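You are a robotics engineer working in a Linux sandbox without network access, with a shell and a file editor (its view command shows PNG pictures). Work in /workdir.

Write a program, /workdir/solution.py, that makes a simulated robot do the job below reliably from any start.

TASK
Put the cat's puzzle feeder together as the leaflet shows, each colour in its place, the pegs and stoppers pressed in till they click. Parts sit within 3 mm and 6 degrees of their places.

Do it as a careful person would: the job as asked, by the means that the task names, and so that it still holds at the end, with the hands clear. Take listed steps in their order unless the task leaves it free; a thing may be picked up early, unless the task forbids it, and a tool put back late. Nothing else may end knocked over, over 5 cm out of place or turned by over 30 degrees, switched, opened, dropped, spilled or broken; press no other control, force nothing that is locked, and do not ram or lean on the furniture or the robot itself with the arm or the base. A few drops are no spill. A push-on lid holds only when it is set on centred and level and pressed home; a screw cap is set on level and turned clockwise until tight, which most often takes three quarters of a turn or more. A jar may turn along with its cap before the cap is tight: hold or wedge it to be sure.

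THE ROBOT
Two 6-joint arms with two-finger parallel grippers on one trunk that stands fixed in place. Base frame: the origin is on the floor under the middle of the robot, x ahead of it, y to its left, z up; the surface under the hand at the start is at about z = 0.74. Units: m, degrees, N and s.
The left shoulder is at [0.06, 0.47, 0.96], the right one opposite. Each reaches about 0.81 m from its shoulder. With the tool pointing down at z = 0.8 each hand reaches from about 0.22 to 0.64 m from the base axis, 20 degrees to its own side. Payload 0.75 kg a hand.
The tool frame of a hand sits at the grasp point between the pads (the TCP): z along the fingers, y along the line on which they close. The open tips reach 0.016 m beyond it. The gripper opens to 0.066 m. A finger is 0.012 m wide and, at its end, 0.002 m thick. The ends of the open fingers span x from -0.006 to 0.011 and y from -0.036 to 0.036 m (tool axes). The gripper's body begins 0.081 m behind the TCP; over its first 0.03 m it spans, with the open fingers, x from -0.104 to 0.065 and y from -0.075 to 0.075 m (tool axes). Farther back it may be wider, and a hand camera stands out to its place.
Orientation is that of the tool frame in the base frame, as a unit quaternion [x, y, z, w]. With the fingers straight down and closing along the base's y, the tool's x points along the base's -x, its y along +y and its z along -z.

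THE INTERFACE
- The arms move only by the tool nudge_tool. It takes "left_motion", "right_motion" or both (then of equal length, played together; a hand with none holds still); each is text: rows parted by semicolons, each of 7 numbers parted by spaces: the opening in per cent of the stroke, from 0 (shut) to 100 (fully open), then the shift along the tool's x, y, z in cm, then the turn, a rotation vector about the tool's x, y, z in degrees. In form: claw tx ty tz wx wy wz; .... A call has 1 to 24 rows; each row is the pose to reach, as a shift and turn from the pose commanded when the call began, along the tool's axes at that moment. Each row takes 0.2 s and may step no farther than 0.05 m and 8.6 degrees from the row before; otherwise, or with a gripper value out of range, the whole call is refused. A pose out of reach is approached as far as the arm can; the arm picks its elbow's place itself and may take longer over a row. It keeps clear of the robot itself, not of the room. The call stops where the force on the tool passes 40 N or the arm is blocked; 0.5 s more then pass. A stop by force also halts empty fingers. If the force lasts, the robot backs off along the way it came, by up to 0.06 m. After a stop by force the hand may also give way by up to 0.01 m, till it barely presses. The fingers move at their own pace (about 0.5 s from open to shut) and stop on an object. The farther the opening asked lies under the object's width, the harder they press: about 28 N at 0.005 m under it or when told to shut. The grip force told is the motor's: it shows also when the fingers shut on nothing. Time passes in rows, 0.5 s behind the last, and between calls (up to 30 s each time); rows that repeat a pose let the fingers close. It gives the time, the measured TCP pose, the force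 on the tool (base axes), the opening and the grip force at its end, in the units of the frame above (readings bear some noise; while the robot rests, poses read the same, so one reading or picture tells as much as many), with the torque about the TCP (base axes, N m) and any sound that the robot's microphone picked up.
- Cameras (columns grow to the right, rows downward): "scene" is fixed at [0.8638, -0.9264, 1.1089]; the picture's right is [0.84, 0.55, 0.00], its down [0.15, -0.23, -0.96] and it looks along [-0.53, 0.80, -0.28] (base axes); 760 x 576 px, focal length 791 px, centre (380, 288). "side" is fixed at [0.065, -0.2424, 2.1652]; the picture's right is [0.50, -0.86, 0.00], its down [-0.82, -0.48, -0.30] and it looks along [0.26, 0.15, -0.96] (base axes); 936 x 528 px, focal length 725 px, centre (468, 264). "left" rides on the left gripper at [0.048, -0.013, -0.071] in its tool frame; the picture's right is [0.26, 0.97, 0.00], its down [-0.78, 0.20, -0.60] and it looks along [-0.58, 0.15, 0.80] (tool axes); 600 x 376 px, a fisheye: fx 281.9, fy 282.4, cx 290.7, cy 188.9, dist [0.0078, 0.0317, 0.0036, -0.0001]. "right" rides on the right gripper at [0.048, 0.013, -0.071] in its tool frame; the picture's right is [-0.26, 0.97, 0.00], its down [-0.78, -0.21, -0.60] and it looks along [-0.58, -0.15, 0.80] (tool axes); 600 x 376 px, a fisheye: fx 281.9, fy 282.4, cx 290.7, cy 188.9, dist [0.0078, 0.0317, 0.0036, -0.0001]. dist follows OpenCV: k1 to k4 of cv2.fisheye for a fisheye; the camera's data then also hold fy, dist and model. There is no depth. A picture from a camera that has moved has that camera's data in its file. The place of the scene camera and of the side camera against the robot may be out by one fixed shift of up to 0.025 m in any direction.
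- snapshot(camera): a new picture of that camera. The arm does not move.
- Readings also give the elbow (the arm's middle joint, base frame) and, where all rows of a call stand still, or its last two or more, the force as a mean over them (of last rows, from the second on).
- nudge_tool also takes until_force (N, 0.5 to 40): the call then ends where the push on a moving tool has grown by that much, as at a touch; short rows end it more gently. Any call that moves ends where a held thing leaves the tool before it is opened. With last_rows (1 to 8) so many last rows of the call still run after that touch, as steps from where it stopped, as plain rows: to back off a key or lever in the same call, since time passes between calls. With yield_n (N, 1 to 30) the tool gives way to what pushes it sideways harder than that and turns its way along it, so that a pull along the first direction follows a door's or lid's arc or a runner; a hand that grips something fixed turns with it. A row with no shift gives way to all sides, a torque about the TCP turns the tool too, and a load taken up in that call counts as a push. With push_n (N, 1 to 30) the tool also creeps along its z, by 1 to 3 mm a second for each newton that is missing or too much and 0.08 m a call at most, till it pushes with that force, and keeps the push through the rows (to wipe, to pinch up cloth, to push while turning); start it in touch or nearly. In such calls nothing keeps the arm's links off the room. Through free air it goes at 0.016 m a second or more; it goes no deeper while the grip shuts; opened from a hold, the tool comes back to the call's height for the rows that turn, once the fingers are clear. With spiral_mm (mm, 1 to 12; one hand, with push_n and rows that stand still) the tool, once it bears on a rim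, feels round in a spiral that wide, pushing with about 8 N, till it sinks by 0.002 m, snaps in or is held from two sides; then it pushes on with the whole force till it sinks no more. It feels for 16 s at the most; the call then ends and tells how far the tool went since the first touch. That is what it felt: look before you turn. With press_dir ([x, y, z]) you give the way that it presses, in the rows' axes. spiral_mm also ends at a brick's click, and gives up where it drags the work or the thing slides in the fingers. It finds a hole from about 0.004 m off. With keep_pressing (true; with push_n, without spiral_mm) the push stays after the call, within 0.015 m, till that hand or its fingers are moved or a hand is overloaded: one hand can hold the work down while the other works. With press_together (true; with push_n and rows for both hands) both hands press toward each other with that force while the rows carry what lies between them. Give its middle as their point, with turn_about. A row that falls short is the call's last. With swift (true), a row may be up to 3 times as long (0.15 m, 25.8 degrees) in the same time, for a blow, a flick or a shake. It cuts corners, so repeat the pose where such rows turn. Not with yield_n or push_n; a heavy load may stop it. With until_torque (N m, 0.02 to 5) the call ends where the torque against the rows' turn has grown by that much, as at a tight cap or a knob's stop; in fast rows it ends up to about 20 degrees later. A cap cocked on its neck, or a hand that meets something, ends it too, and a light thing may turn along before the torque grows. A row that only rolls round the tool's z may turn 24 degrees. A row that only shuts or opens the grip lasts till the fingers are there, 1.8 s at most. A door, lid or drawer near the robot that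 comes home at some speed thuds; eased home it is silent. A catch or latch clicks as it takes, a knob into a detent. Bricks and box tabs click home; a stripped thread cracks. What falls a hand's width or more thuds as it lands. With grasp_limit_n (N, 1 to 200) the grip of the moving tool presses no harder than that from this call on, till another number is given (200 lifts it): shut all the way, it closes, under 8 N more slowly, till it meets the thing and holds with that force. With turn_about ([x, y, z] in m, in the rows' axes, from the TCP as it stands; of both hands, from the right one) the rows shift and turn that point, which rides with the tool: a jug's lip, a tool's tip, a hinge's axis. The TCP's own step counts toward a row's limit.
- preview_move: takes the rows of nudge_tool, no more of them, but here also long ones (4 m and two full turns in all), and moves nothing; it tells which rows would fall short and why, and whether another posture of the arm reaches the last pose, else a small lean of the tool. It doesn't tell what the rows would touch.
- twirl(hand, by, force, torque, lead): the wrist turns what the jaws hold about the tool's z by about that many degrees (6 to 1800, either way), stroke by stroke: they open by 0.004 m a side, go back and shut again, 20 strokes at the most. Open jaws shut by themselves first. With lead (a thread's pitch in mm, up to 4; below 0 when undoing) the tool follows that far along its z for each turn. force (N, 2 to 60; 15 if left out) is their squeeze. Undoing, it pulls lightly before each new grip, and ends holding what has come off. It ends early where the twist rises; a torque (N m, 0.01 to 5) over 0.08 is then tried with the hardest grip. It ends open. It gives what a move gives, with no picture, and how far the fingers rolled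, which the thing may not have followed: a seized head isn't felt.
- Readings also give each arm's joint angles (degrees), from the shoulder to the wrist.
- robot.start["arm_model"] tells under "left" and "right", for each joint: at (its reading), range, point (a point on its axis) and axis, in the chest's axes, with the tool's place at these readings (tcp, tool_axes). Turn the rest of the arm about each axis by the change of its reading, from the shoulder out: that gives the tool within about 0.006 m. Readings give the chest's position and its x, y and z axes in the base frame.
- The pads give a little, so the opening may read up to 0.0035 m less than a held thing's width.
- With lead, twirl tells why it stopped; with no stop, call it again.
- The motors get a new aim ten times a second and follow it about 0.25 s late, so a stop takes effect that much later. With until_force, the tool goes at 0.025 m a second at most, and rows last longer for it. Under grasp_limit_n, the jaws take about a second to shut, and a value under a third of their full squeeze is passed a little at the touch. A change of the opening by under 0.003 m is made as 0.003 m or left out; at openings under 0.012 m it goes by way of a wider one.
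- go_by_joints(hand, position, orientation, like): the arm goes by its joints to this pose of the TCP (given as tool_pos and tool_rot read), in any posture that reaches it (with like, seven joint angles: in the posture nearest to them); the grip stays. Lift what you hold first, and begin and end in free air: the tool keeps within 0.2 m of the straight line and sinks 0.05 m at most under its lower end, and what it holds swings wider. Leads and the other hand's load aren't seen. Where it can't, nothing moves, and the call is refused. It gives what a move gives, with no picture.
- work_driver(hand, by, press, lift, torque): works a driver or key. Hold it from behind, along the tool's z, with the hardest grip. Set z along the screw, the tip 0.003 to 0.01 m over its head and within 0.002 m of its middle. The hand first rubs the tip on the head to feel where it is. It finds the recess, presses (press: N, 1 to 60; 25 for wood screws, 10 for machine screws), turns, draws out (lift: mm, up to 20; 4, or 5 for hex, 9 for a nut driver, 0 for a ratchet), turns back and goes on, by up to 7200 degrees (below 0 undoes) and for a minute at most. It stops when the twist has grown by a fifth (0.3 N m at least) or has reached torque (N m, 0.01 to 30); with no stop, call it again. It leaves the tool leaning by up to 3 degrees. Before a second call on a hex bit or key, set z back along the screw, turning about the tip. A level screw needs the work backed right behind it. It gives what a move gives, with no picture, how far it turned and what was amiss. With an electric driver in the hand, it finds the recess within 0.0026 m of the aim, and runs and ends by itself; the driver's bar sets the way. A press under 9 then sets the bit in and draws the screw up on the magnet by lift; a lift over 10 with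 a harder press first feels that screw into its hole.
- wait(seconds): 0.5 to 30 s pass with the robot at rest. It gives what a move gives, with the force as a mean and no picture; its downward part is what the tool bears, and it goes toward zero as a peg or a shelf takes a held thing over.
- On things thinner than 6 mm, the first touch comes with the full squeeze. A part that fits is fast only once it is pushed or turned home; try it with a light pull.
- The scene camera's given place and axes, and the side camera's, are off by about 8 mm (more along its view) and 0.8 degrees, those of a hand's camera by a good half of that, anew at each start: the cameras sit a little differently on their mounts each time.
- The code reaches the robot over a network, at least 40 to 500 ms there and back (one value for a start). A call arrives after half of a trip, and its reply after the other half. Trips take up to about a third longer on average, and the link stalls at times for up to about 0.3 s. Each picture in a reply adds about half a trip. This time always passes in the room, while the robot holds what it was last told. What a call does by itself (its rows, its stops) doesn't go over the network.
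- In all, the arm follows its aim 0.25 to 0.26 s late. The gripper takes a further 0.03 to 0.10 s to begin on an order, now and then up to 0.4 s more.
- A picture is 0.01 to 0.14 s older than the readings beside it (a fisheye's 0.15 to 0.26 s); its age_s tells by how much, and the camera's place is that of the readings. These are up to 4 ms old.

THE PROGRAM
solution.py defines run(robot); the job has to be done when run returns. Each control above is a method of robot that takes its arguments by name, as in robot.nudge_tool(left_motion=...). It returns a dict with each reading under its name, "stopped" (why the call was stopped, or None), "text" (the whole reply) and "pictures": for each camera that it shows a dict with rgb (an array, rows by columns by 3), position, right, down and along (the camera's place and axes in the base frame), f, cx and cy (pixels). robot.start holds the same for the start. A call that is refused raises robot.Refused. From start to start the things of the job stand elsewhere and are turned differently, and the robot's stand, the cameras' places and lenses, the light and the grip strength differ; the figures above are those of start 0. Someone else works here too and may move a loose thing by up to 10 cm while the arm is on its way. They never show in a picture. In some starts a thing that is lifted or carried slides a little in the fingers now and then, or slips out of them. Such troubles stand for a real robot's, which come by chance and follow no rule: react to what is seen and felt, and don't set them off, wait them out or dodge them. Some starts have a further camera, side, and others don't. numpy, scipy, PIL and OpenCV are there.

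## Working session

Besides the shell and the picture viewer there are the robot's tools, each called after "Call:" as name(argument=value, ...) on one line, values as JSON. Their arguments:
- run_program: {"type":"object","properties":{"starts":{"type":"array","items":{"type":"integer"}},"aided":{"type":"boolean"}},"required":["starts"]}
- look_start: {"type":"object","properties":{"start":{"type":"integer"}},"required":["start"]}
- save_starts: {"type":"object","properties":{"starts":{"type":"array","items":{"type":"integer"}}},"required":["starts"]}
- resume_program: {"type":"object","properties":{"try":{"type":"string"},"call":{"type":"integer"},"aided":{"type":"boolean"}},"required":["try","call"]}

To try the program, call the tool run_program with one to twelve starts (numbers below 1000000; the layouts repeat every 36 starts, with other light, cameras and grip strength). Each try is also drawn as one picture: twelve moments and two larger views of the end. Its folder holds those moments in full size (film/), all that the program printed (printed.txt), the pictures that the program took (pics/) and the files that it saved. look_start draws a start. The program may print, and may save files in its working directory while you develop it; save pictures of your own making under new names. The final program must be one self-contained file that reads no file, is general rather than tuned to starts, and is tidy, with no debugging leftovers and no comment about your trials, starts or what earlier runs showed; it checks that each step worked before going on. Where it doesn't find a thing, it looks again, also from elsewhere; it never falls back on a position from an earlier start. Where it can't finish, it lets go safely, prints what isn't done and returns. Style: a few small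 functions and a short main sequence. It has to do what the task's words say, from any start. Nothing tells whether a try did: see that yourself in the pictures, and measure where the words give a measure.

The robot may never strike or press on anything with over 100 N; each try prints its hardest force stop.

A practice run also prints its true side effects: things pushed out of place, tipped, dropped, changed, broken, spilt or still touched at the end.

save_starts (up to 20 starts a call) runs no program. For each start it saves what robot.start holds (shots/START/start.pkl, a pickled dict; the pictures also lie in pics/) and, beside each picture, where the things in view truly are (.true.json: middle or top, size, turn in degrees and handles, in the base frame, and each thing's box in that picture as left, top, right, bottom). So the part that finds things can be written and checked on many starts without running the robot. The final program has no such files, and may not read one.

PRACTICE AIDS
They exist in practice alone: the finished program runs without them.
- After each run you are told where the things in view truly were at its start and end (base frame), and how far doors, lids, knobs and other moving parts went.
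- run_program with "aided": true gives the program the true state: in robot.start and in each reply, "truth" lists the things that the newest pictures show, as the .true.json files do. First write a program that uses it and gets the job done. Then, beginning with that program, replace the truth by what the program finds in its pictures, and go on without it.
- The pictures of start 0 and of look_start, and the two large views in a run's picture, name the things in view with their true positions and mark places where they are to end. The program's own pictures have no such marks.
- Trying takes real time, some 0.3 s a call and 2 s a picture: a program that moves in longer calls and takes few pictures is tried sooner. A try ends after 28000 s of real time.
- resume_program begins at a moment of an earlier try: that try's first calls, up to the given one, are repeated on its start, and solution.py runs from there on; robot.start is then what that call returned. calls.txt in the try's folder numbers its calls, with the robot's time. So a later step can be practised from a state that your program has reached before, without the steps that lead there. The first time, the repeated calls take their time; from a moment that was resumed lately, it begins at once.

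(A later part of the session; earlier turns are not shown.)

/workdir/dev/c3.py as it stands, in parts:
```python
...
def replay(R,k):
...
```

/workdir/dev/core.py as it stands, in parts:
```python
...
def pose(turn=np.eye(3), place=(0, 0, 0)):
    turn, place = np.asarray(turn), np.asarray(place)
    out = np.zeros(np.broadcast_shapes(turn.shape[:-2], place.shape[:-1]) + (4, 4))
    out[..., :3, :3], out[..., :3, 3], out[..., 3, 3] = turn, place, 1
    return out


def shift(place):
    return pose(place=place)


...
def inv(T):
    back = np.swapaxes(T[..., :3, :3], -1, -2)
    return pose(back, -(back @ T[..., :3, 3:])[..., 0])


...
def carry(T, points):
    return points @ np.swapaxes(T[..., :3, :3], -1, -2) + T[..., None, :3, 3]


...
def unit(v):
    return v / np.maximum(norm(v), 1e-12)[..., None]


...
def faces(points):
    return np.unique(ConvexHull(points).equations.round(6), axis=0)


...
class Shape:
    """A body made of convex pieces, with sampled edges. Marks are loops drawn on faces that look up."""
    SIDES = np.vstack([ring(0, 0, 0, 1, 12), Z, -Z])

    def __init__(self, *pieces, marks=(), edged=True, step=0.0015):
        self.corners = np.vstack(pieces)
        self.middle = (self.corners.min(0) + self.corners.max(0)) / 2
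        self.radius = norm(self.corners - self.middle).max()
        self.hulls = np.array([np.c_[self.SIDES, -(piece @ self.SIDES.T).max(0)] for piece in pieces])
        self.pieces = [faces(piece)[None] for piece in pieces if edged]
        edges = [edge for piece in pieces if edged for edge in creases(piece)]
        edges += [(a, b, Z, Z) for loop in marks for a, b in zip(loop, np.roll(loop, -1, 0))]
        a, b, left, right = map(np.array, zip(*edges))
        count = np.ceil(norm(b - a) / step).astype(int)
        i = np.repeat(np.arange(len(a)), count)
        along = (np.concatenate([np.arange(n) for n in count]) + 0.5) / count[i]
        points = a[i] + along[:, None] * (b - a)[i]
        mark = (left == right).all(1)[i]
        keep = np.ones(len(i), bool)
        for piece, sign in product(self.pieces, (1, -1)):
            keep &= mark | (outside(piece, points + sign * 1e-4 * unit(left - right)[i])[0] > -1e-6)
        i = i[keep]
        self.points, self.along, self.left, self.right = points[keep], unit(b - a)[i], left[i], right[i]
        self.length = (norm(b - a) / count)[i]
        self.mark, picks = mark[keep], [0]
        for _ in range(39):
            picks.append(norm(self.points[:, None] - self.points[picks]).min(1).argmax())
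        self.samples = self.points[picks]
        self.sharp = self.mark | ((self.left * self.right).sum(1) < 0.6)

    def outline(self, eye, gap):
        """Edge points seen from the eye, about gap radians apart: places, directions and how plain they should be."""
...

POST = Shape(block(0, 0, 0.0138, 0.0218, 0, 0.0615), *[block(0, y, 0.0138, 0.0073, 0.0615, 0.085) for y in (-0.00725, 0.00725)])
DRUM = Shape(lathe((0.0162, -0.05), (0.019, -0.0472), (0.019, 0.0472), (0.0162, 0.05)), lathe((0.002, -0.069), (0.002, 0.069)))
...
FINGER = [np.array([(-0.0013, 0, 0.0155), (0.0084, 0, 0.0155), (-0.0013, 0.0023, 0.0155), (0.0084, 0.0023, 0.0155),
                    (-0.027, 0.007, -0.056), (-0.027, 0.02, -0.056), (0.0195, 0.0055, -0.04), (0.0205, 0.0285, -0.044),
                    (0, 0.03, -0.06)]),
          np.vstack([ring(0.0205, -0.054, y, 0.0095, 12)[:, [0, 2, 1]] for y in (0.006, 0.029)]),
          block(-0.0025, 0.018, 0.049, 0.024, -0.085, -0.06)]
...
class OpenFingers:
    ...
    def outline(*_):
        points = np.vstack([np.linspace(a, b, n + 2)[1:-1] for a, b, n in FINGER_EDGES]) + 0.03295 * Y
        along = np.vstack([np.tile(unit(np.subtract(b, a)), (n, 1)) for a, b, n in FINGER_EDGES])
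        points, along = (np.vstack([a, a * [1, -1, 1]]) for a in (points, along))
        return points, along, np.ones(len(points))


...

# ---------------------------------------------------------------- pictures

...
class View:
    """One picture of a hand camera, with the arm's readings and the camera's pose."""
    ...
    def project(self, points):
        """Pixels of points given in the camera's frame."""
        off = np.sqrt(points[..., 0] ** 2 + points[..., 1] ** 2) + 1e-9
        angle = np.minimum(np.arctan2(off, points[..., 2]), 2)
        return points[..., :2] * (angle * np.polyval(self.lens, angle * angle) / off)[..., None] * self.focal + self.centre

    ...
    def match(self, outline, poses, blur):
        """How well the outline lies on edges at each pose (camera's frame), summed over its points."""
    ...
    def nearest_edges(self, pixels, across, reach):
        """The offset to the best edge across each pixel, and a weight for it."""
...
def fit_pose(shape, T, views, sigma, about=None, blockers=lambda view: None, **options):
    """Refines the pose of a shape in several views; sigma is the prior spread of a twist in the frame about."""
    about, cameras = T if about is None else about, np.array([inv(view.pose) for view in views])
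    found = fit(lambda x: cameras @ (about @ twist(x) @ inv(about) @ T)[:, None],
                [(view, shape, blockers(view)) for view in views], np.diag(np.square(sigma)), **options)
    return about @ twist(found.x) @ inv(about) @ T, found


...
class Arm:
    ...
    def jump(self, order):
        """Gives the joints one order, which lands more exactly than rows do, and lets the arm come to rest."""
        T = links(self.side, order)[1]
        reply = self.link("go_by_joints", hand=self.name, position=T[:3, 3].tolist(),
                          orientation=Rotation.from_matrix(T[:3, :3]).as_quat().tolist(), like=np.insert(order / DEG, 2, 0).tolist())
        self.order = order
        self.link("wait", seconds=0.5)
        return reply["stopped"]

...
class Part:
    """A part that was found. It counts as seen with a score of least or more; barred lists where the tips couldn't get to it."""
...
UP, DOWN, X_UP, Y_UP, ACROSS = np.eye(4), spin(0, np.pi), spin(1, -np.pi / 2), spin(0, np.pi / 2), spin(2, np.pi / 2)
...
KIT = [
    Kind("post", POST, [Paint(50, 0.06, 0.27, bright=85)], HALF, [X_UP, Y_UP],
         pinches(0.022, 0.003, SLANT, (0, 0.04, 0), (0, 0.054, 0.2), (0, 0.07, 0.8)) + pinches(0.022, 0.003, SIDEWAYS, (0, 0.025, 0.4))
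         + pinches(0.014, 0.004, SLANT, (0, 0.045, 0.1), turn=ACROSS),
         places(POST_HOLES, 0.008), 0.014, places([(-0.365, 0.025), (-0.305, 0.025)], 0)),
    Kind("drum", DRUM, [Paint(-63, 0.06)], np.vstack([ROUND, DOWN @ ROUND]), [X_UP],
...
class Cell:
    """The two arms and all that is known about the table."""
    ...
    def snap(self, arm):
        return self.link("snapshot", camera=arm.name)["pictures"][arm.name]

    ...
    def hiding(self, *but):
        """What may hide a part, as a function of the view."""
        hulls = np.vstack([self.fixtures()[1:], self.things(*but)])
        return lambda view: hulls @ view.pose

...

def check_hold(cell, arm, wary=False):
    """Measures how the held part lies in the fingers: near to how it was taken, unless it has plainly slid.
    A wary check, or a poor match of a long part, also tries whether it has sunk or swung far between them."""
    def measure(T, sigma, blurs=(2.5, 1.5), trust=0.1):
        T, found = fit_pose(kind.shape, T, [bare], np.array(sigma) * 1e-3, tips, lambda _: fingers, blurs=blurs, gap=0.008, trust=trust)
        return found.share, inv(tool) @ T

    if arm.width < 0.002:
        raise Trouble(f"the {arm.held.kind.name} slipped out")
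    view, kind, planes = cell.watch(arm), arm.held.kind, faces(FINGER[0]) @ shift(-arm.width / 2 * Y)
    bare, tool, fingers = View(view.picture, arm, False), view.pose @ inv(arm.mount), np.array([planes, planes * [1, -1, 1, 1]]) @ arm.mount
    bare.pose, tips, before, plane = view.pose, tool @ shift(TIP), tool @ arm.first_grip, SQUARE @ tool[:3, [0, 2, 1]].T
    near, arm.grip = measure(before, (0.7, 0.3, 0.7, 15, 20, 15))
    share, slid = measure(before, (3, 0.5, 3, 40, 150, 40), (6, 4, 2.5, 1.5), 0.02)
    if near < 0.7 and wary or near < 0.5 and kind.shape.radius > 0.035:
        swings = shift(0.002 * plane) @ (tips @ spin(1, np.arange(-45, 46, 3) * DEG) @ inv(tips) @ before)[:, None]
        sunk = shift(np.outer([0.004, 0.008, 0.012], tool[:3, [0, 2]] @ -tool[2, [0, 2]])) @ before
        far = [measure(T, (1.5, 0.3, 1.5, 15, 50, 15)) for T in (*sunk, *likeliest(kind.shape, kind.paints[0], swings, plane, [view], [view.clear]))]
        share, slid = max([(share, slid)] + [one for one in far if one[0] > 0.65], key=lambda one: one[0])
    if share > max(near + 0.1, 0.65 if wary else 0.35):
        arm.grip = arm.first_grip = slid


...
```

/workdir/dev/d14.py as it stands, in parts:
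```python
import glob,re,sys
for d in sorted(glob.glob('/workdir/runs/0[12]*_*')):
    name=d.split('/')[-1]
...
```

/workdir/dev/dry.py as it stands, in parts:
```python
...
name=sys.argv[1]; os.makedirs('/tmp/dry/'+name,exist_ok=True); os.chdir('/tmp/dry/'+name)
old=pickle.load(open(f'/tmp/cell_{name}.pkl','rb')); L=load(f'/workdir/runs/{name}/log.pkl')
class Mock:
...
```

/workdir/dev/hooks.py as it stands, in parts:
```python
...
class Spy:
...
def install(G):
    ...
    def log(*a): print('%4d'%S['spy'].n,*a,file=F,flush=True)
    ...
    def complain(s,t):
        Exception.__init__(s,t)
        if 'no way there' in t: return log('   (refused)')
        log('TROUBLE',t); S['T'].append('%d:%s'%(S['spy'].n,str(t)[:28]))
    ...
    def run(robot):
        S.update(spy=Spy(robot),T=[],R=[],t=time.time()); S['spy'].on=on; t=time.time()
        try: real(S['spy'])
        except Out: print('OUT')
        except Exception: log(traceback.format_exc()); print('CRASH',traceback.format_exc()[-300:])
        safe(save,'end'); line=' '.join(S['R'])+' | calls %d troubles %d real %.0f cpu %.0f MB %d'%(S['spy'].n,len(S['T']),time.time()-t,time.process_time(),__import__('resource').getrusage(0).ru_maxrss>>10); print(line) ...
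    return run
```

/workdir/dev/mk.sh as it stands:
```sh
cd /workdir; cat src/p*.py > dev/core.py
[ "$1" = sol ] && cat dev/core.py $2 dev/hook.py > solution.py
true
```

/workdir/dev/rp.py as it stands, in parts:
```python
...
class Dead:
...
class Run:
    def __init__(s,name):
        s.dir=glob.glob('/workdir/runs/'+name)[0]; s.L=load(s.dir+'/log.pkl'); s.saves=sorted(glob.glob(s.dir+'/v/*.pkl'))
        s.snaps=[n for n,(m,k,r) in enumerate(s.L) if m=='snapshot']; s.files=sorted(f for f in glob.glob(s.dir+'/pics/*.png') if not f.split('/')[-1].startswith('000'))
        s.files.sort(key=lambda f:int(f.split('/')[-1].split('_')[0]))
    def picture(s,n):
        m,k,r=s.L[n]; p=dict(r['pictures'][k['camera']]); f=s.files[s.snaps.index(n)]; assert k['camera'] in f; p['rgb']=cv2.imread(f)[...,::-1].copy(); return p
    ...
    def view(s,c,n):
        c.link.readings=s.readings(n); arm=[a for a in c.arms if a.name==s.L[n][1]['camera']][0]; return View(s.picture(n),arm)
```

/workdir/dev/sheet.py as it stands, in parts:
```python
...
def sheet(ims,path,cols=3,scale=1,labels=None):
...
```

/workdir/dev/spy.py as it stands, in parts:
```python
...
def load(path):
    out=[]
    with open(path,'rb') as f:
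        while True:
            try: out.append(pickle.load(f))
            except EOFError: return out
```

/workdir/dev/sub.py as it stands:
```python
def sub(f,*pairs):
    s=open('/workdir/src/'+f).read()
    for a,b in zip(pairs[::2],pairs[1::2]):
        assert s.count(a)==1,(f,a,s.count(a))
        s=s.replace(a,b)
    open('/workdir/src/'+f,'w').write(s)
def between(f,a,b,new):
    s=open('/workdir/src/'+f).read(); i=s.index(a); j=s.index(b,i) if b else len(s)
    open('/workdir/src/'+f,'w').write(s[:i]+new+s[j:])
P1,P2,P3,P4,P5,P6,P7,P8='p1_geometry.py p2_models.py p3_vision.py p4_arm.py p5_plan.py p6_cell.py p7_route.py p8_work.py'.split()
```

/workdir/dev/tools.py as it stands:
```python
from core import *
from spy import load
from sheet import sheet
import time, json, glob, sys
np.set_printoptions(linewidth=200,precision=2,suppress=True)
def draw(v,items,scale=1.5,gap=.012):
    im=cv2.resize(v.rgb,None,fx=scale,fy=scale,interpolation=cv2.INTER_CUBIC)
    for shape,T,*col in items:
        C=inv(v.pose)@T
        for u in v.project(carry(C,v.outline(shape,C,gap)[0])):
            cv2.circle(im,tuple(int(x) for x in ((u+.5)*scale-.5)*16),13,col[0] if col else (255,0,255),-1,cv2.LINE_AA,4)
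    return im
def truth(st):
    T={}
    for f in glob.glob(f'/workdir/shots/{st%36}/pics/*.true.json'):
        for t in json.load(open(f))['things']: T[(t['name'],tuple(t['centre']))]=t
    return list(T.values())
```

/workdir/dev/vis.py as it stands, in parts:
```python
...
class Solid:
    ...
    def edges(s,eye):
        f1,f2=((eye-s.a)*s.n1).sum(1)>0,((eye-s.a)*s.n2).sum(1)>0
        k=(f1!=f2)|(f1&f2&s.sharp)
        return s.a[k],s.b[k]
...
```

View /workdir/pics/a.png

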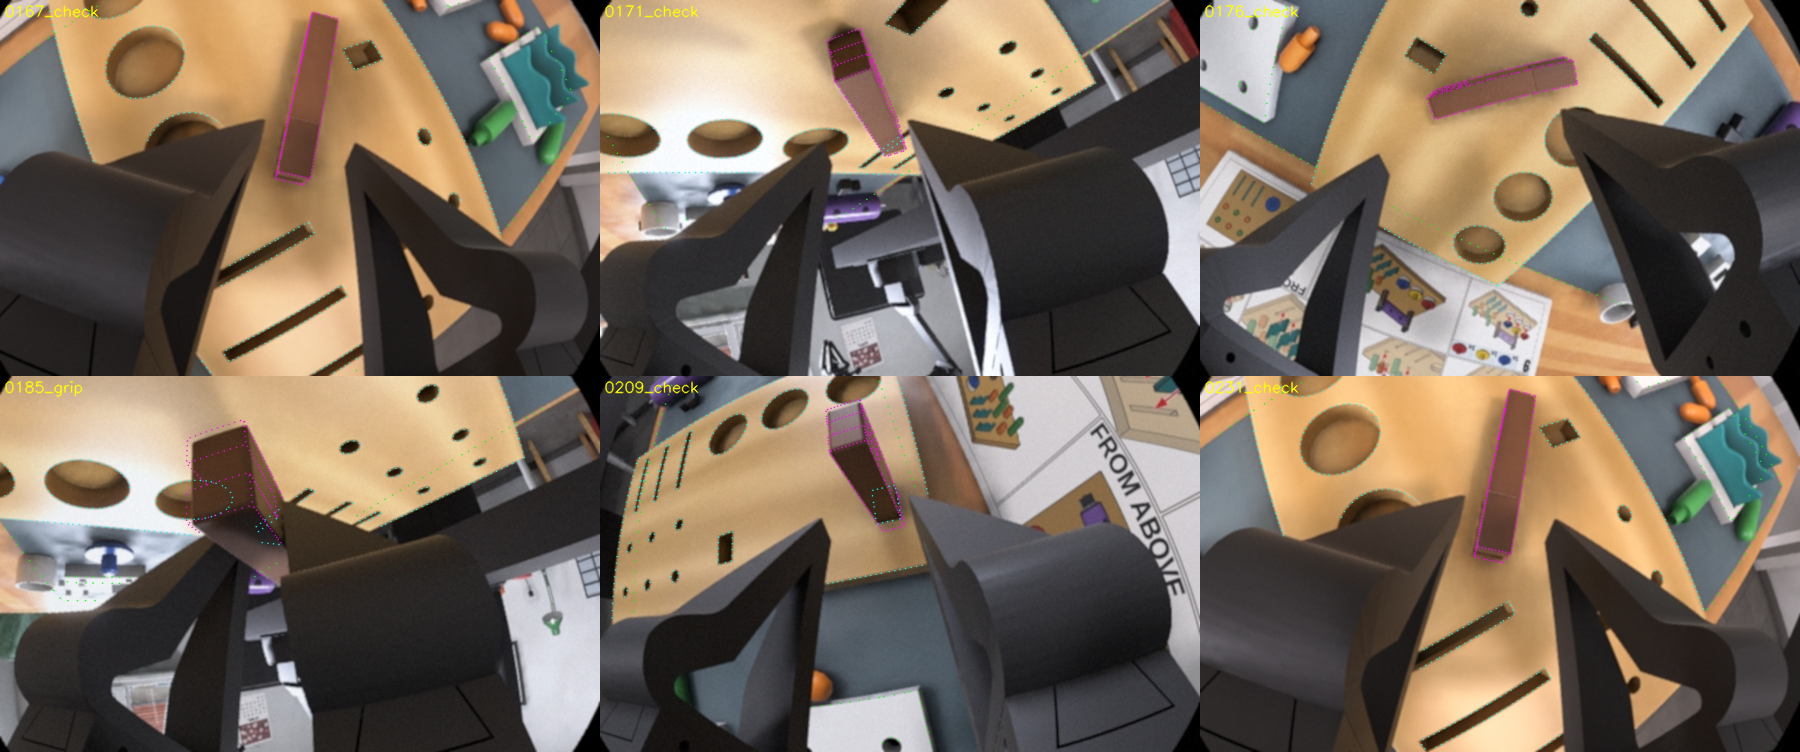

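```bash
cd /workdir/dev; cat spy.py | head -30; cat hook.py; cat > replay.py <<'EOF'
"replay.py RUN SRC : re-executes a logged run and dumps each recheck / check_hold case to /tmp/cases/RUN.pkl"
import sys,os,glob,pickle,types,time,numpy as np,cv2
from spy import load
name,src=sys.argv[1:3]; D='/workdir/runs/'+name; L=load(D+'/log.pkl')
files=sorted((f for f in glob.glob(D+'/pics/*.png')),key=lambda f:int(f.split('/')[-1].split('_')[0])); first=[f for f in files if f.split('/')[-1].startswith('000')]; files=files[len(first):]
M=types.ModuleType('old'); sys.modules['old']=M; G=M.__dict__
exec(''.join(open(f).read() for f in sorted(glob.glob(f'/workdir/dev/{src}/p*.py'))),G)
class End(BaseException): pass
class Fake:
    class Refused(Exception): pass
    def __init__(s):
        s.n=0; s.k=0; s.start=dict(L[0][2]); s.start['pictures']={c:dict(p,rgb=cv2.imread([f for f in first if c in f.split('/')[-1]][0])[...,::-1].copy()) for c,p in s.start['pictures'].items()}
    def __getattr__(s,m):
        def call(**k):
            if s.n+1>=len(L): raise End('end')
            a,b,r=L[s.n+1]
            def same(x,y):
                if isinstance(x,str) and x[:1] in '0123456789': x,y=(np.array(t.replace(';',' ').split(),float) for t in (x,y)); return x.shape==y.shape and abs(x-y).max()<.3
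                return x==y if isinstance(x,str) else np.allclose(x,y,atol=.003 if m!='go_by_joints' or np.size(x)!=7 else .5)
            if a!=m or set(k)!=set(b) or not all(same(k[x],b[x]) for x in k):
                s.bad=s.__dict__.get('bad',0)+1
                if s.bad>3: raise End('diverged')
                raise s.Refused('no way there')
            s.n+=1; s.bad=0; r=dict(r)
            if m=='snapshot': r['pictures']={k['camera']:dict(r['pictures'][k['camera']],rgb=cv2.imread(files[s.k])[...,::-1].copy(),n=s.n)}; s.k+=1
            return r
        return call
R=Fake(); C=[]; K=G['KIT']
def state(c):
    return dict(n=R.n,rig={k:(v.copy() if k!='spread' else v.astype(np.float32)) for k,v in c.rig.__dict__.items()},leaflet=c.leaflet,parts=[(K.index(p.kind),p.pose,None if p.goal is None else [g is p.goal for g in p.kind.goals].index(True),p.score) for p in c.parts],
        arms=[dict(mount=a.mount,gains=a.gains,opening=a.opening,order=a.order,bias=a.bias,grip=a.grip,first_grip=a.first_grip,held=c.parts.index(a.held) if a.held else None) for a in c.arms])
orc,och,ow=G['recheck'],G['check_hold'],G['Cell'].watch
def recheck(c,p,views):
    s=state(c); i=c.parts.index(p); b=orc(c,p,views); f=sys._getframe(2).f_code.co_name
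    C.append(dict(what='recheck',by=f,state=s,part=i,kind=K.index(p.kind),views=[(v.picture['n'],v.pose) for v in views],pose=b.pose,score=b.score,n=R.n)); return b
def watch(c,a): R.view=ow(c,a); return R.view
def check_hold(c,a,*w):
    g,f=a.grip,a.first_grip; och(c,a,*w); s=state(c)
    C.append(dict(what='hold',by=sys._getframe(1).f_code.co_name,state=s,arm=c.arms.index(a),kind=K.index(a.held.kind),views=[(R.view.picture['n'],R.view.pose)],before=g,first=f,grip=a.grip,wary=bool(w and w[0]),n=R.n))
G['recheck'],G['check_hold'],G['Cell'].watch=recheck,check_hold,watch
try: G['run'](R); why='done'
except End as e: why=str(e)
os.makedirs('/tmp/cases',exist_ok=True); pickle.dump(C,open(f'/tmp/cases/{name}.pkl','wb')); print(name,why,R.n,len(L),len(C),'cpu %.0f'%time.process_time())
EOF
export OMP_NUM_THREADS=1 OPENBLAS_NUM_THREADS=1; (timeout 500 python replay.py 023_start424 src023 &  timeout 500 python replay.py 023_start418 src023; wait)
```

```text
import pickle, time
class Spy:
    def __init__(s, robot, name='log.pkl'):
        s.r=robot; s.start=robot.start; s.Refused=robot.Refused; s.f=open(name,'wb'); s.n=0; s.put(('start',{},robot.start))
    def put(s,e): pickle.dump(e,s.f); s.f.flush()
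    def __getattr__(s,name):
        fn=getattr(s.r,name)
        def call(**k):
            try: r=fn(**k)
            except s.Refused as e:
                s.put((name,k,{'refused':str(e)})); raise
            s.n+=1; s.put((name,k,r)); return r
        return call
def load(path):
    out=[]
    with open(path,'rb') as f:
        while True:
            try: out.append(pickle.load(f))
            except EOFError: return out


# ======== development hooks
import sys as _sys, time as _time, pickle as _pickle, os as _os, traceback as _tb, functools as _ft
_sys.path.insert(0, '/workdir/dev')
import hooks as _hooks
run = _hooks.install(globals())
023_start418 done 879 880 147 cpu 126
023_start424 end 1042 1043 148 cpu 131
```

```bash
cd /workdir/dev
export OMP_NUM_THREADS=1 OPENBLAS_NUM_THREADS=1
nohup sh -c 'for r in 023_start411:src023 023_start397:src023 023_start431:src023 022_start395:src022 022_start363:src022 023_start412:src023 023_start401:src023 023_start416:src023 023_start410:src023 023_start398:src023; do python replay.py ${r%:*} ${r#*:}; done' > /tmp/replay.log 2>&1 &
cat > cs.py <<'EOF'
"Cases dumped by replay.py, rebuilt with the current core."
from rp import *
RUNS={}
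def cases(pattern='*'):
    for f in sorted(glob.glob(f'/tmp/cases/{pattern}.pkl')):
        name=f.split('/')[-1][:-4]; RUNS.clear(); RUNS[name]=Run(name)
        for k in pickle.load(open(f,'rb')): k['run']=name; yield k
def build(k):
    R=RUNS[k['run']]; d=k['state']; c=Cell(Dead(R.L[0][2])); c.rig.__dict__.update(d['rig']); c.leaflet=d['leaflet']; c.oriented=True
    c.parts=[Part(KIT[i],T,None if g is None else KIT[i].goals[g],s) for i,T,g,s in d['parts']]
    for a,e in zip(c.arms,d['arms']):
        for x in ('mount','gains','opening','order','bias','grip','first_grip'): setattr(a,x,e[x])
        a.held=None if e['held'] is None else c.parts[e['held']]
    views=[]
    for n,T in k['views']: v=R.view(c,n); v.pose=T; views.append(v)
    return c,views
def crop(v,items,T,shape,size=(300,250),z=2):
    u=v.project(carry(inv(v.pose)@T,shape.middle[None]))[0]; return cv2.getRectSubPix(draw(v,items,z,.012),size,tuple(u*z))
EOF
cat > f1.py <<'EOF'
from cs import *
def twin(shape,T): return T@shift(shape.middle)@DOWN@shift(-shape.middle)
def ends(shape,T,views,blockers):
    e=[]
    for P in (T,twin(shape,T)):
        f=fit_pose(shape,P,views,np.array([.3,.3,.3,4,4,4])*1e-3,shift(carry(T,shape.middle[None])[0]),blockers,reaches=(2,2),gap=.008,trust=.1)[1]; e.append((f.hits.sum(),f.counts.sum()))
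    return np.array(e)
for k in cases(sys.argv[1]):
    if k['kind'] not in eval(sys.argv[2]): continue
    c,views=build(k); shape=KIT[k['kind']].shape
    if k['what']=='hold':
        a=c.arms[k['arm']]; v=views[0]; planes=faces(FINGER[0])@shift(-a.width/2*Y); bare=View(v.picture,a,False); bare.pose=v.pose; fingers=np.array([planes,planes*[1,-1,1,1]])@a.mount
        e=ends(shape,v.pose@inv(a.mount)@k['grip'],[bare],lambda _:fingers)
    else:
        c.parts.pop(k['part']); e=ends(shape,k['pose'],views,c.hiding())
    print(k['run'][-3:],k['n'],KIT[k['kind']].name,k['what'],k['by'],'%d/%d %d/%d'%tuple(e.ravel()),'ev %.0f'%((e[0]-e[1])@[1,-.35]))
EOF
python f1.py '*' '(0,)'
```

```text
418 52 post recheck take 128/136 88/100 ev 28
418 59 post hold take 136/157 91/115 ev 31
418 61 post hold lower 143/158 90/116 ev 39
418 64 post hold enter 137/158 90/119 ev 33
418 75 post recheck put 145/149 93/112 ev 38
418 78 post recheck take 104/128 92/104 ev 4
418 85 post hold take 130/143 83/101 ev 32
418 88 post hold lower 129/140 87/101 ev 28
418 97 post recheck put 117/136 93/110 ev 14
418 100 post recheck take 103/128 77/105 ev 17
418 107 post hold take 114/134 74/91 ev 24
418 109 post hold lower 98/133 73/94 ev 11
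418 112 post hold enter 106/135 78/93 ev 14
418 123 post recheck put 81/110 58/86 ev 14
424 39 post recheck hunt 146/170 93/130 ev 39
424 148 post recheck take 116/158 101/134 ev 7
424 155 post hold take 102/116 101/137 ev 8
424 158 post hold lower 104/115 100/137 ev 12
424 167 post recheck put 111/120 105/134 ev 12
424 171 post recheck take 71/127 85/105 ev -22
424 176 post recheck take 212/270 201/273 ev 12
424 185 post hold take 63/142 61/105 ev -11
424 188 post hold lower 77/143 75/107 ev -10
424 191 post hold enter 76/144 73/107 ev -10
424 198 post hold enter 77/144 73/107 ev -9
424 209 post recheck put 104/153 110/127 ev -15
424 212 post recheck take 112/151 102/127 ev 2
424 219 post hold take 109/118 109/141 ev 8
424 222 post hold lower 114/119 110/141 ev 11
424 231 post recheck put 115/120 113/136 ev 8
424 235 post recheck take 84/133 93/111 ev -17
424 240 post recheck take 211/260 215/260 ev -4
424 249 post hold take 87/143 87/108 ev -13
424 252 post hold lower 93/145 89/110 ev -8
424 255 post hold enter 92/145 99/109 ev -19
424 262 post hold enter 86/145 95/109 ev -22
424 273 post recheck put 106/157 108/133 ev -11
```

```bash
cd /workdir/dev; export OMP_NUM_THREADS=1 OPENBLAS_NUM_THREADS=1; cat > f2.py <<'EOF'
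from cs import *
ims=[];lab=[]
for k in cases(sys.argv[1]):
    if k['n'] not in eval(sys.argv[2]): continue
    c,views=build(k); shape=KIT[k['kind']].shape
    for v in views:
        T=k['pose'] if k['what']=='recheck' else v.pose@inv(c.arms[k['arm']].mount)@k['grip']
        ims+=[crop(v,[],T,shape,(360,440),2.2),crop(v,[(shape,T)],T,shape,(360,440),2.2)]; lab+=['%s %d'%(k['run'][-3:],k['n']),'']
sheet(ims,'/workdir/pics/a.png',int(sys.argv[3]),labels=lab)
EOF
python f2.py '*424' '(148,158,167,176,231)' 6
```

```text
(no output)
```

View /workdir/pics/a.png

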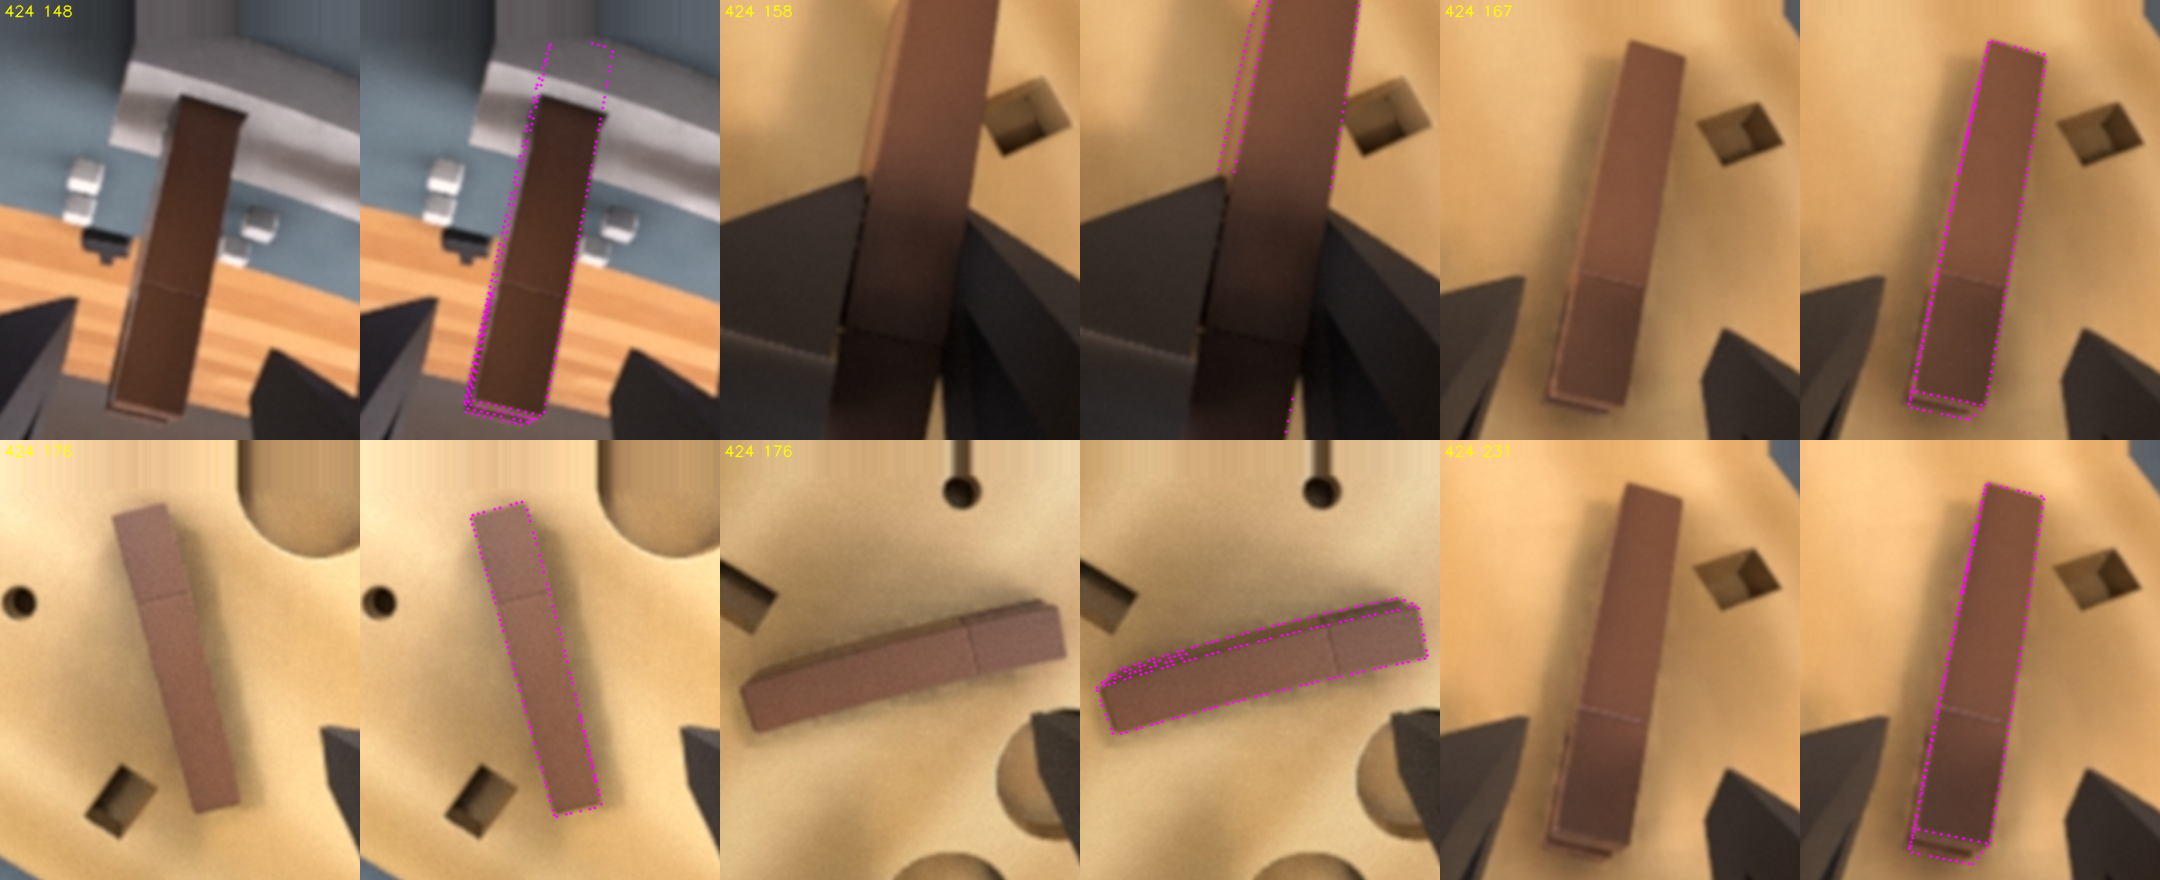

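```bash
cd /workdir/dev; export OMP_NUM_THREADS=1 OPENBLAS_NUM_THREADS=1; sleep 200; cat /tmp/replay.log; python f1.py '*411' '(0,)'; python f1.py '*397' '(3,4)' | awk '$NF<6' ; python f1.py '*418' '(3,4)' | awk '{printf "%s ",$NF}'
```

```text
Stopped: no drum was found. Not done: drum, stopper, tall peg, short peg, fence, well, red cover, yellow cover, blue cover
023_start411 done 1552 1553 62 cpu 120
411 43 post recheck take 90/101 57/78 ev 26
411 50 post hold take 77/98 49/64 ev 15
411 52 post hold lower 81/98 48/64 ev 20
411 55 post hold enter 79/97 48/64 ev 19
411 62 post hold enter 77/96 48/65 ev 18
411 69 post hold enter 76/96 48/65 ev 17
411 80 post recheck put 89/105 55/84 ev 27
411 83 post recheck take 133/139 100/111 ev 24
411 90 post hold take 139/147 96/106 ev 29
411 93 post hold lower 130/146 89/105 ev 27
411 102 post recheck put 98/146 113/167 ev -8
411 105 post recheck take 137/145 156/159 ev -14
411 112 post hold take 122/154 113/158 ev 10
411 115 post hold lower 128/157 112/162 ev 17
411 124 post recheck put 134/156 160/169 ev -21
411 127 post recheck take 93/151 92/126 ev -8
411 132 post recheck take 268/330 270/330 ev -2
411 141 post hold take 89/133 90/93 ev -14
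411 144 post hold lower 92/132 89/95 ev -10
411 147 post hold enter 93/133 90/94 ev -11
411 154 post hold enter 88/133 87/94 ev -13
411 165 post recheck put 79/126 71/100 ev -1
60 32 25 34 32 3 -7 41 32 20 23 23 21 30 32 40 44 48 39 21 8 16 9 42 22 22 21 28 27 46 49 51 37 38 36 39 39 31 75 30 31 33 
```

```bash
cd /workdir/dev; export OMP_NUM_THREADS=1 OPENBLAS_NUM_THREADS=1; python f2.py '*411' '(102,105,115,124,141,165)' 6; cat /tmp/replay.log
```

```text
Stopped: no drum was found. Not done: drum, stopper, tall peg, short peg, fence, well, red cover, yellow cover, blue cover
023_start411 done 1552 1553 62 cpu 120
```

View /workdir/pics/a.png

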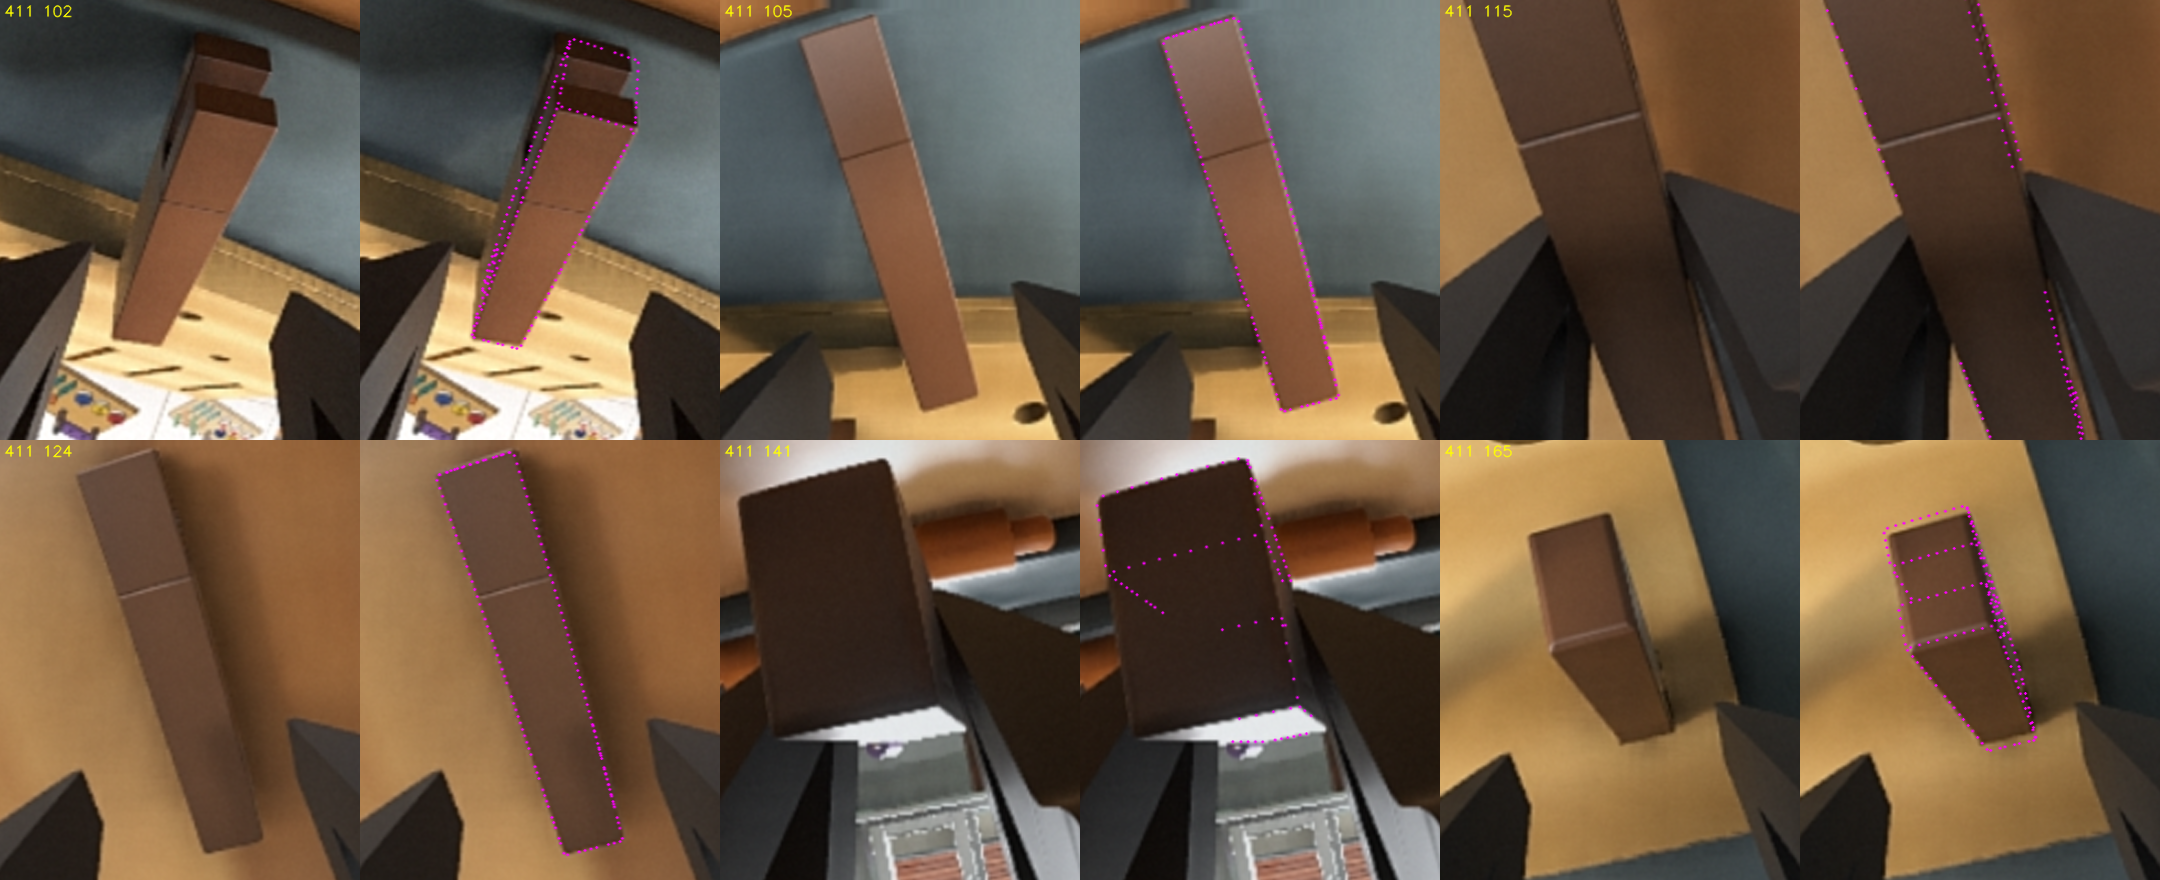

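```bash
cd /workdir/dev; export OMP_NUM_THREADS=1 OPENBLAS_NUM_THREADS=1; cat > e.py <<'EOF'
from sub import *
sub(P1,'''"""A body made of convex pieces, with sampled edges. Marks are loops drawn on faces that look up."""''',
 '''"""A body made of convex pieces, with sampled edges. Marks are loops on faces that look up; a seam is two ends and its face's normal."""''',
 'def __init__(self, *pieces, marks=(), edged=True, step=0.0015):','def __init__(self, *pieces, marks=(), seams=(), edged=True, step=0.0015):',
 '''np.roll(loop, -1, 0))]
''','''np.roll(loop, -1, 0))] + [(*seam, seam[2]) for seam in seams]
''')
sub(P2,'''0.0615, 0.085) for y in (-0.00725, 0.00725)])''','''0.0615, 0.085) for y in (-0.00725, 0.00725)],
             seams=[((-0.006, 0.0109 * side, 0.0615), (0.006, 0.0109 * side, 0.0615), side * Y) for side in (1, -1)])''')
EOF
python e.py; sh mk.sh; cat > f1.py <<'EOF'
from cs import *
def twin(shape,T): return T@shift(shape.middle)@DOWN@shift(-shape.middle)
def ends(shape,T,views,blockers):
    out=np.zeros((2,4))
    for view in views:
        poses=inv(view.pose)@np.array([T,twin(shape,T)]); O=[view.outline(shape,P,.004,blockers(view)) for P in poses]; px=[view.project(carry(P,o[0])) for P,o in zip(poses,O)]
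        for i in (0,1):
            own=KDTree(np.vstack([px[1-i],[[-99,-99]]])).query(px[i])[0]>4 if len(px[i]) else []
            if not np.any(own): continue
            p,a,w=(x[own] for x in O[i]); u=px[i][own]; across=unit(view.project(carry(poses[i],p+1e-4*a))-u)[:,::-1]*[1,-1]
            off,wt=view.nearest_edges(u,across,3); out[i]+=own.sum(),(wt>.08).sum(),view.match((p,a,w*0+1),poses[i][None],1.5)[0],wt.sum()
    return out
for k in cases(sys.argv[1]):
    if k['kind'] not in eval(sys.argv[2]): continue
    c,views=build(k); shape=KIT[k['kind']].shape
    if k['what']=='hold':
        a=c.arms[k['arm']]; v=views[0]; planes=faces(FINGER[0])@shift(-a.width/2*Y); bare=View(v.picture,a,False); bare.pose=v.pose; fingers=np.array([planes,planes*[1,-1,1,1]])@a.mount
        e=ends(shape,v.pose@inv(a.mount)@k['grip'],[bare],lambda _:fingers)
    else:
        c.parts.pop(k['part']); e=ends(shape,k['pose'],views,c.hiding())
    print(k['run'][-3:],k['n'],KIT[k['kind']].name,k['what'],k['by'],'%d:%d %.1f %.1f | %d:%d %.1f %.1f'%tuple(e.ravel()),'ev %.0f'%((e[0]-e[1])@[-.4,1,0,0]))
EOF
python f1.py '*' '(0,)'; cat /tmp/replay.log
```

```text
411 43 post recheck take 57:57 34.1 40.0 | 16:9 1.0 2.6 ev 32
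411 50 post hold take 54:52 26.2 31.5 | 7:1 -0.6 0.4 ev 32
411 52 post hold lower 54:52 28.7 34.4 | 7:1 -0.8 0.5 ev 32
411 55 post hold enter 54:53 28.8 33.7 | 7:1 -0.7 0.4 ev 33
411 62 post hold enter 55:54 28.5 35.1 | 7:1 -0.7 0.6 ev 34
411 69 post hold enter 55:53 28.8 34.9 | 7:1 -0.7 0.5 ev 33
411 80 post recheck put 58:58 34.6 40.2 | 16:11 0.0 2.0 ev 30
411 83 post recheck take 26:26 11.3 13.6 | 14:14 2.6 4.1 ev 7
411 90 post hold take 68:68 36.7 40.9 | 12:0 0.9 0.7 ev 46
411 93 post hold lower 68:68 33.0 37.5 | 12:1 0.2 0.4 ev 45
411 102 post recheck put 6:0 -0.1 0.1 | 22:21 4.6 9.7 ev -15
411 105 post recheck take 6:0 -0.0 0.0 | 8:8 2.5 2.5 ev -7
411 112 post hold take 8:6 1.6 1.0 | 8:0 0.4 0.1 ev 6
411 115 post hold lower 8:0 -0.1 0.0 | 8:8 2.1 4.8 ev -8
411 124 post recheck put 6:0 -0.2 0.0 | 8:8 3.0 3.5 ev -7
411 127 post recheck take 27:0 0.3 0.4 | 7:1 0.8 0.8 ev -9
411 132 post recheck take 12:0 -0.0 0.1 | 12:10 1.6 2.7 ev -10
411 141 post hold take 56:15 3.9 5.9 | 6:6 1.8 2.2 ev -11
411 144 post hold lower 60:18 4.9 8.1 | 6:5 1.7 1.7 ev -9
411 147 post hold enter 61:21 5.4 7.9 | 6:5 1.8 1.9 ev -6
411 154 post hold enter 62:22 5.4 7.7 | 6:6 1.9 2.0 ev -6
411 165 post recheck put 28:4 0.3 1.6 | 7:1 0.6 0.7 ev -5
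418 52 post recheck take 62:62 34.9 39.7 | 16:10 -1.3 2.0 ev 34
418 59 post hold take 79:79 36.9 42.6 | 26:5 -0.6 2.1 ev 53
418 61 post hold lower 79:79 41.9 48.3 | 25:6 -0.8 1.3 ev 51
418 64 post hold enter 79:79 41.5 48.8 | 25:3 -1.4 1.3 ev 54
418 75 post recheck put 67:67 35.9 41.7 | 20:5 -1.4 1.1 ev 43
418 78 post recheck take 27:25 11.3 14.0 | 7:5 0.5 0.8 ev 12
418 85 post hold take 39:39 19.8 23.3 | 11:4 0.6 0.7 ev 24
418 88 post hold lower 39:37 14.6 19.3 | 11:1 0.3 0.5 ev 25
418 97 post recheck put 26:26 7.1 10.9 | 6:0 0.0 0.2 ev 18
418 100 post recheck take 46:40 14.6 17.5 | 9:1 -0.0 0.3 ev 24
418 107 post hold take 73:73 39.0 40.9 | 8:2 -1.3 1.0 ev 45
418 109 post hold lower 73:73 36.4 40.1 | 8:2 0.2 1.0 ev 45
418 112 post hold enter 73:71 37.9 40.0 | 8:0 -0.1 0.1 ev 45
418 123 post recheck put 30:24 16.2 17.6 | 7:1 0.6 0.6 ev 14
424 39 post recheck hunt 75:74 37.4 41.9 | 14:7 0.1 1.2 ev 43
424 148 post recheck take 7:7 0.3 0.9 | 6:1 0.3 0.3 ev 6
424 155 post hold take 8:5 0.8 1.0 | 8:0 -0.1 0.1 ev 5
424 158 post hold lower 8:8 0.6 1.3 | 8:0 -0.1 0.0 ev 8
424 167 post recheck put 6:0 -0.0 0.0 | 13:13 3.5 3.2 ev -10
424 171 post recheck take 24:0 0.1 0.4 | 6:0 0.1 0.2 ev -7
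424 176 post recheck take 12:0 -0.1 0.2 | 12:12 1.4 1.8 ev -12
424 185 post hold take 64:14 1.6 4.8 | 8:1 -0.3 0.5 ev -9
424 188 post hold lower 65:12 0.6 3.5 | 8:6 0.6 1.6 ev -17
424 191 post hold enter 65:9 0.3 3.5 | 8:5 1.2 1.6 ev -19
424 198 post hold enter 65:9 0.4 3.6 | 8:5 1.2 1.7 ev -19
424 209 post recheck put 25:2 -0.5 1.1 | 15:10 3.3 3.9 ev -12
424 212 post recheck take 6:6 0.9 1.1 | 6:2 0.6 0.3 ev 4
424 219 post hold take 8:7 0.7 1.0 | 8:0 -0.0 0.0 ev 7
424 222 post hold lower 8:8 1.3 2.1 | 8:0 -0.1 0.1 ev 8
424 231 post recheck put 6:0 -0.1 0.0 | 22:22 5.9 6.1 ev -16
424 235 post recheck take 23:0 -0.1 0.4 | 6:3 0.2 0.4 ev -10
424 240 post recheck take 28:14 3.2 6.3 | 28:26 6.2 9.3 ev -12
424 249 post hold take 62:5 1.5 2.0 | 8:7 3.6 4.0 ev -24
424 252 post hold lower 61:3 0.7 2.2 | 7:7 3.2 3.0 ev -26
424 255 post hold enter 62:6 0.3 1.9 | 7:7 2.9 3.0 ev -23
424 262 post hold enter 62:1 0.5 1.7 | 7:7 2.9 3.1 ev -28
424 273 post recheck put 23:3 -1.0 1.0 | 6:4 0.3 0.6 ev -8
Stopped: no drum was found. Not done: drum, stopper, tall peg, short peg, fence, well, red cover, yellow cover, blue cover
023_start411 done 1552 1553 62 cpu 120
```

```bash
cd /workdir/dev; export OMP_NUM_THREADS=1 OPENBLAS_NUM_THREADS=1; cat /tmp/replay.log; ps aux | grep replay.py | head -3; python f1.py '*418' '(2,3,4,5,6)' | awk '{printf "%s:%s%s:%s ",$2,substr($3,1,2),substr($(NF-10),1,1),$NF}'
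```

```text
Stopped: no drum was found. Not done: drum, stopper, tall peg, short peg, fence, well, red cover, yellow cover, blue cover
023_start411 done 1552 1553 62 cpu 120
agent    13325  0.0  0.1   5260  4132 ?        S    04:29   0:00 sh -c for r in 023_start411:src023 023_start397:src023 023_start431:src023 022_start395:src022 022_start363:src022 023_start412:src023 023_start401:src023 023_start416:src023 023_start410:src023 023_start398:src023; do python replay.py ${r%:*} ${r#*:}; done
agent    13430  0.0  0.0   4324  2628 ?        S    04:34   0:00 grep replay.py
40:shr:60 45:wer:77 49:str:69 151:str:38 158:sth:55 160:sth:53 169:str:25 172:str:31 179:sth:17 182:sth:19 185:sth:21 202:str:39 209:sth:61 212:sth:31 224:sth:22 226:sth:20 229:sth:20 248:tar:5 255:tah:20 257:tah:27 260:tah:27 277:tar:6 281:tar:-1 287:tar:15 294:tah:27 297:tah:15 300:tah:18 307:tah:16 314:tah:17 321:tah:26 343:tar:29 354:tar:26 361:tah:30 364:tah:23 373:tar:24 375:tar:6 382:tah:6 385:tah:7 388:tah:12 405:shr:36 412:shh:32 414:shh:33 424:shh:-10 426:shh:-10 429:shh:-8 446:shr:41 453:shh:41 455:shh:52 464:shr:33 466:shr:28 473:shh:30 476:shh:23 479:shh:15 496:shr:8 501:shr:40 510:shh:25 513:shh:10 516:shh:9 532:fer:0 539:feh:3 542:feh:9 545:feh:7 556:fer:0 559:fer:0 566:feh:14 568:feh:7 579:feh:-4 581:feh:1 584:feh:0 599:fer:0 602:fer:0 609:feh:13 612:feh:13 615:feh:13 626:fer:0 629:wer:49 636:weh:51 638:weh:57 641:weh:58 652:wer:58 655:wer:43 662:weh:54 664:weh:54 673:wer:48 676:wer:46 683:weh:57 685:weh:58 688:weh:58 699:wer:58 702:wer:33 709:weh:55 711:weh:55 720:wer:52 723:wer:30 730:weh:49 732:weh:58 735:weh:58 746:wer:58 868:fer:2 868:fer:10 874:fer:-5 874:fer:0 
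```

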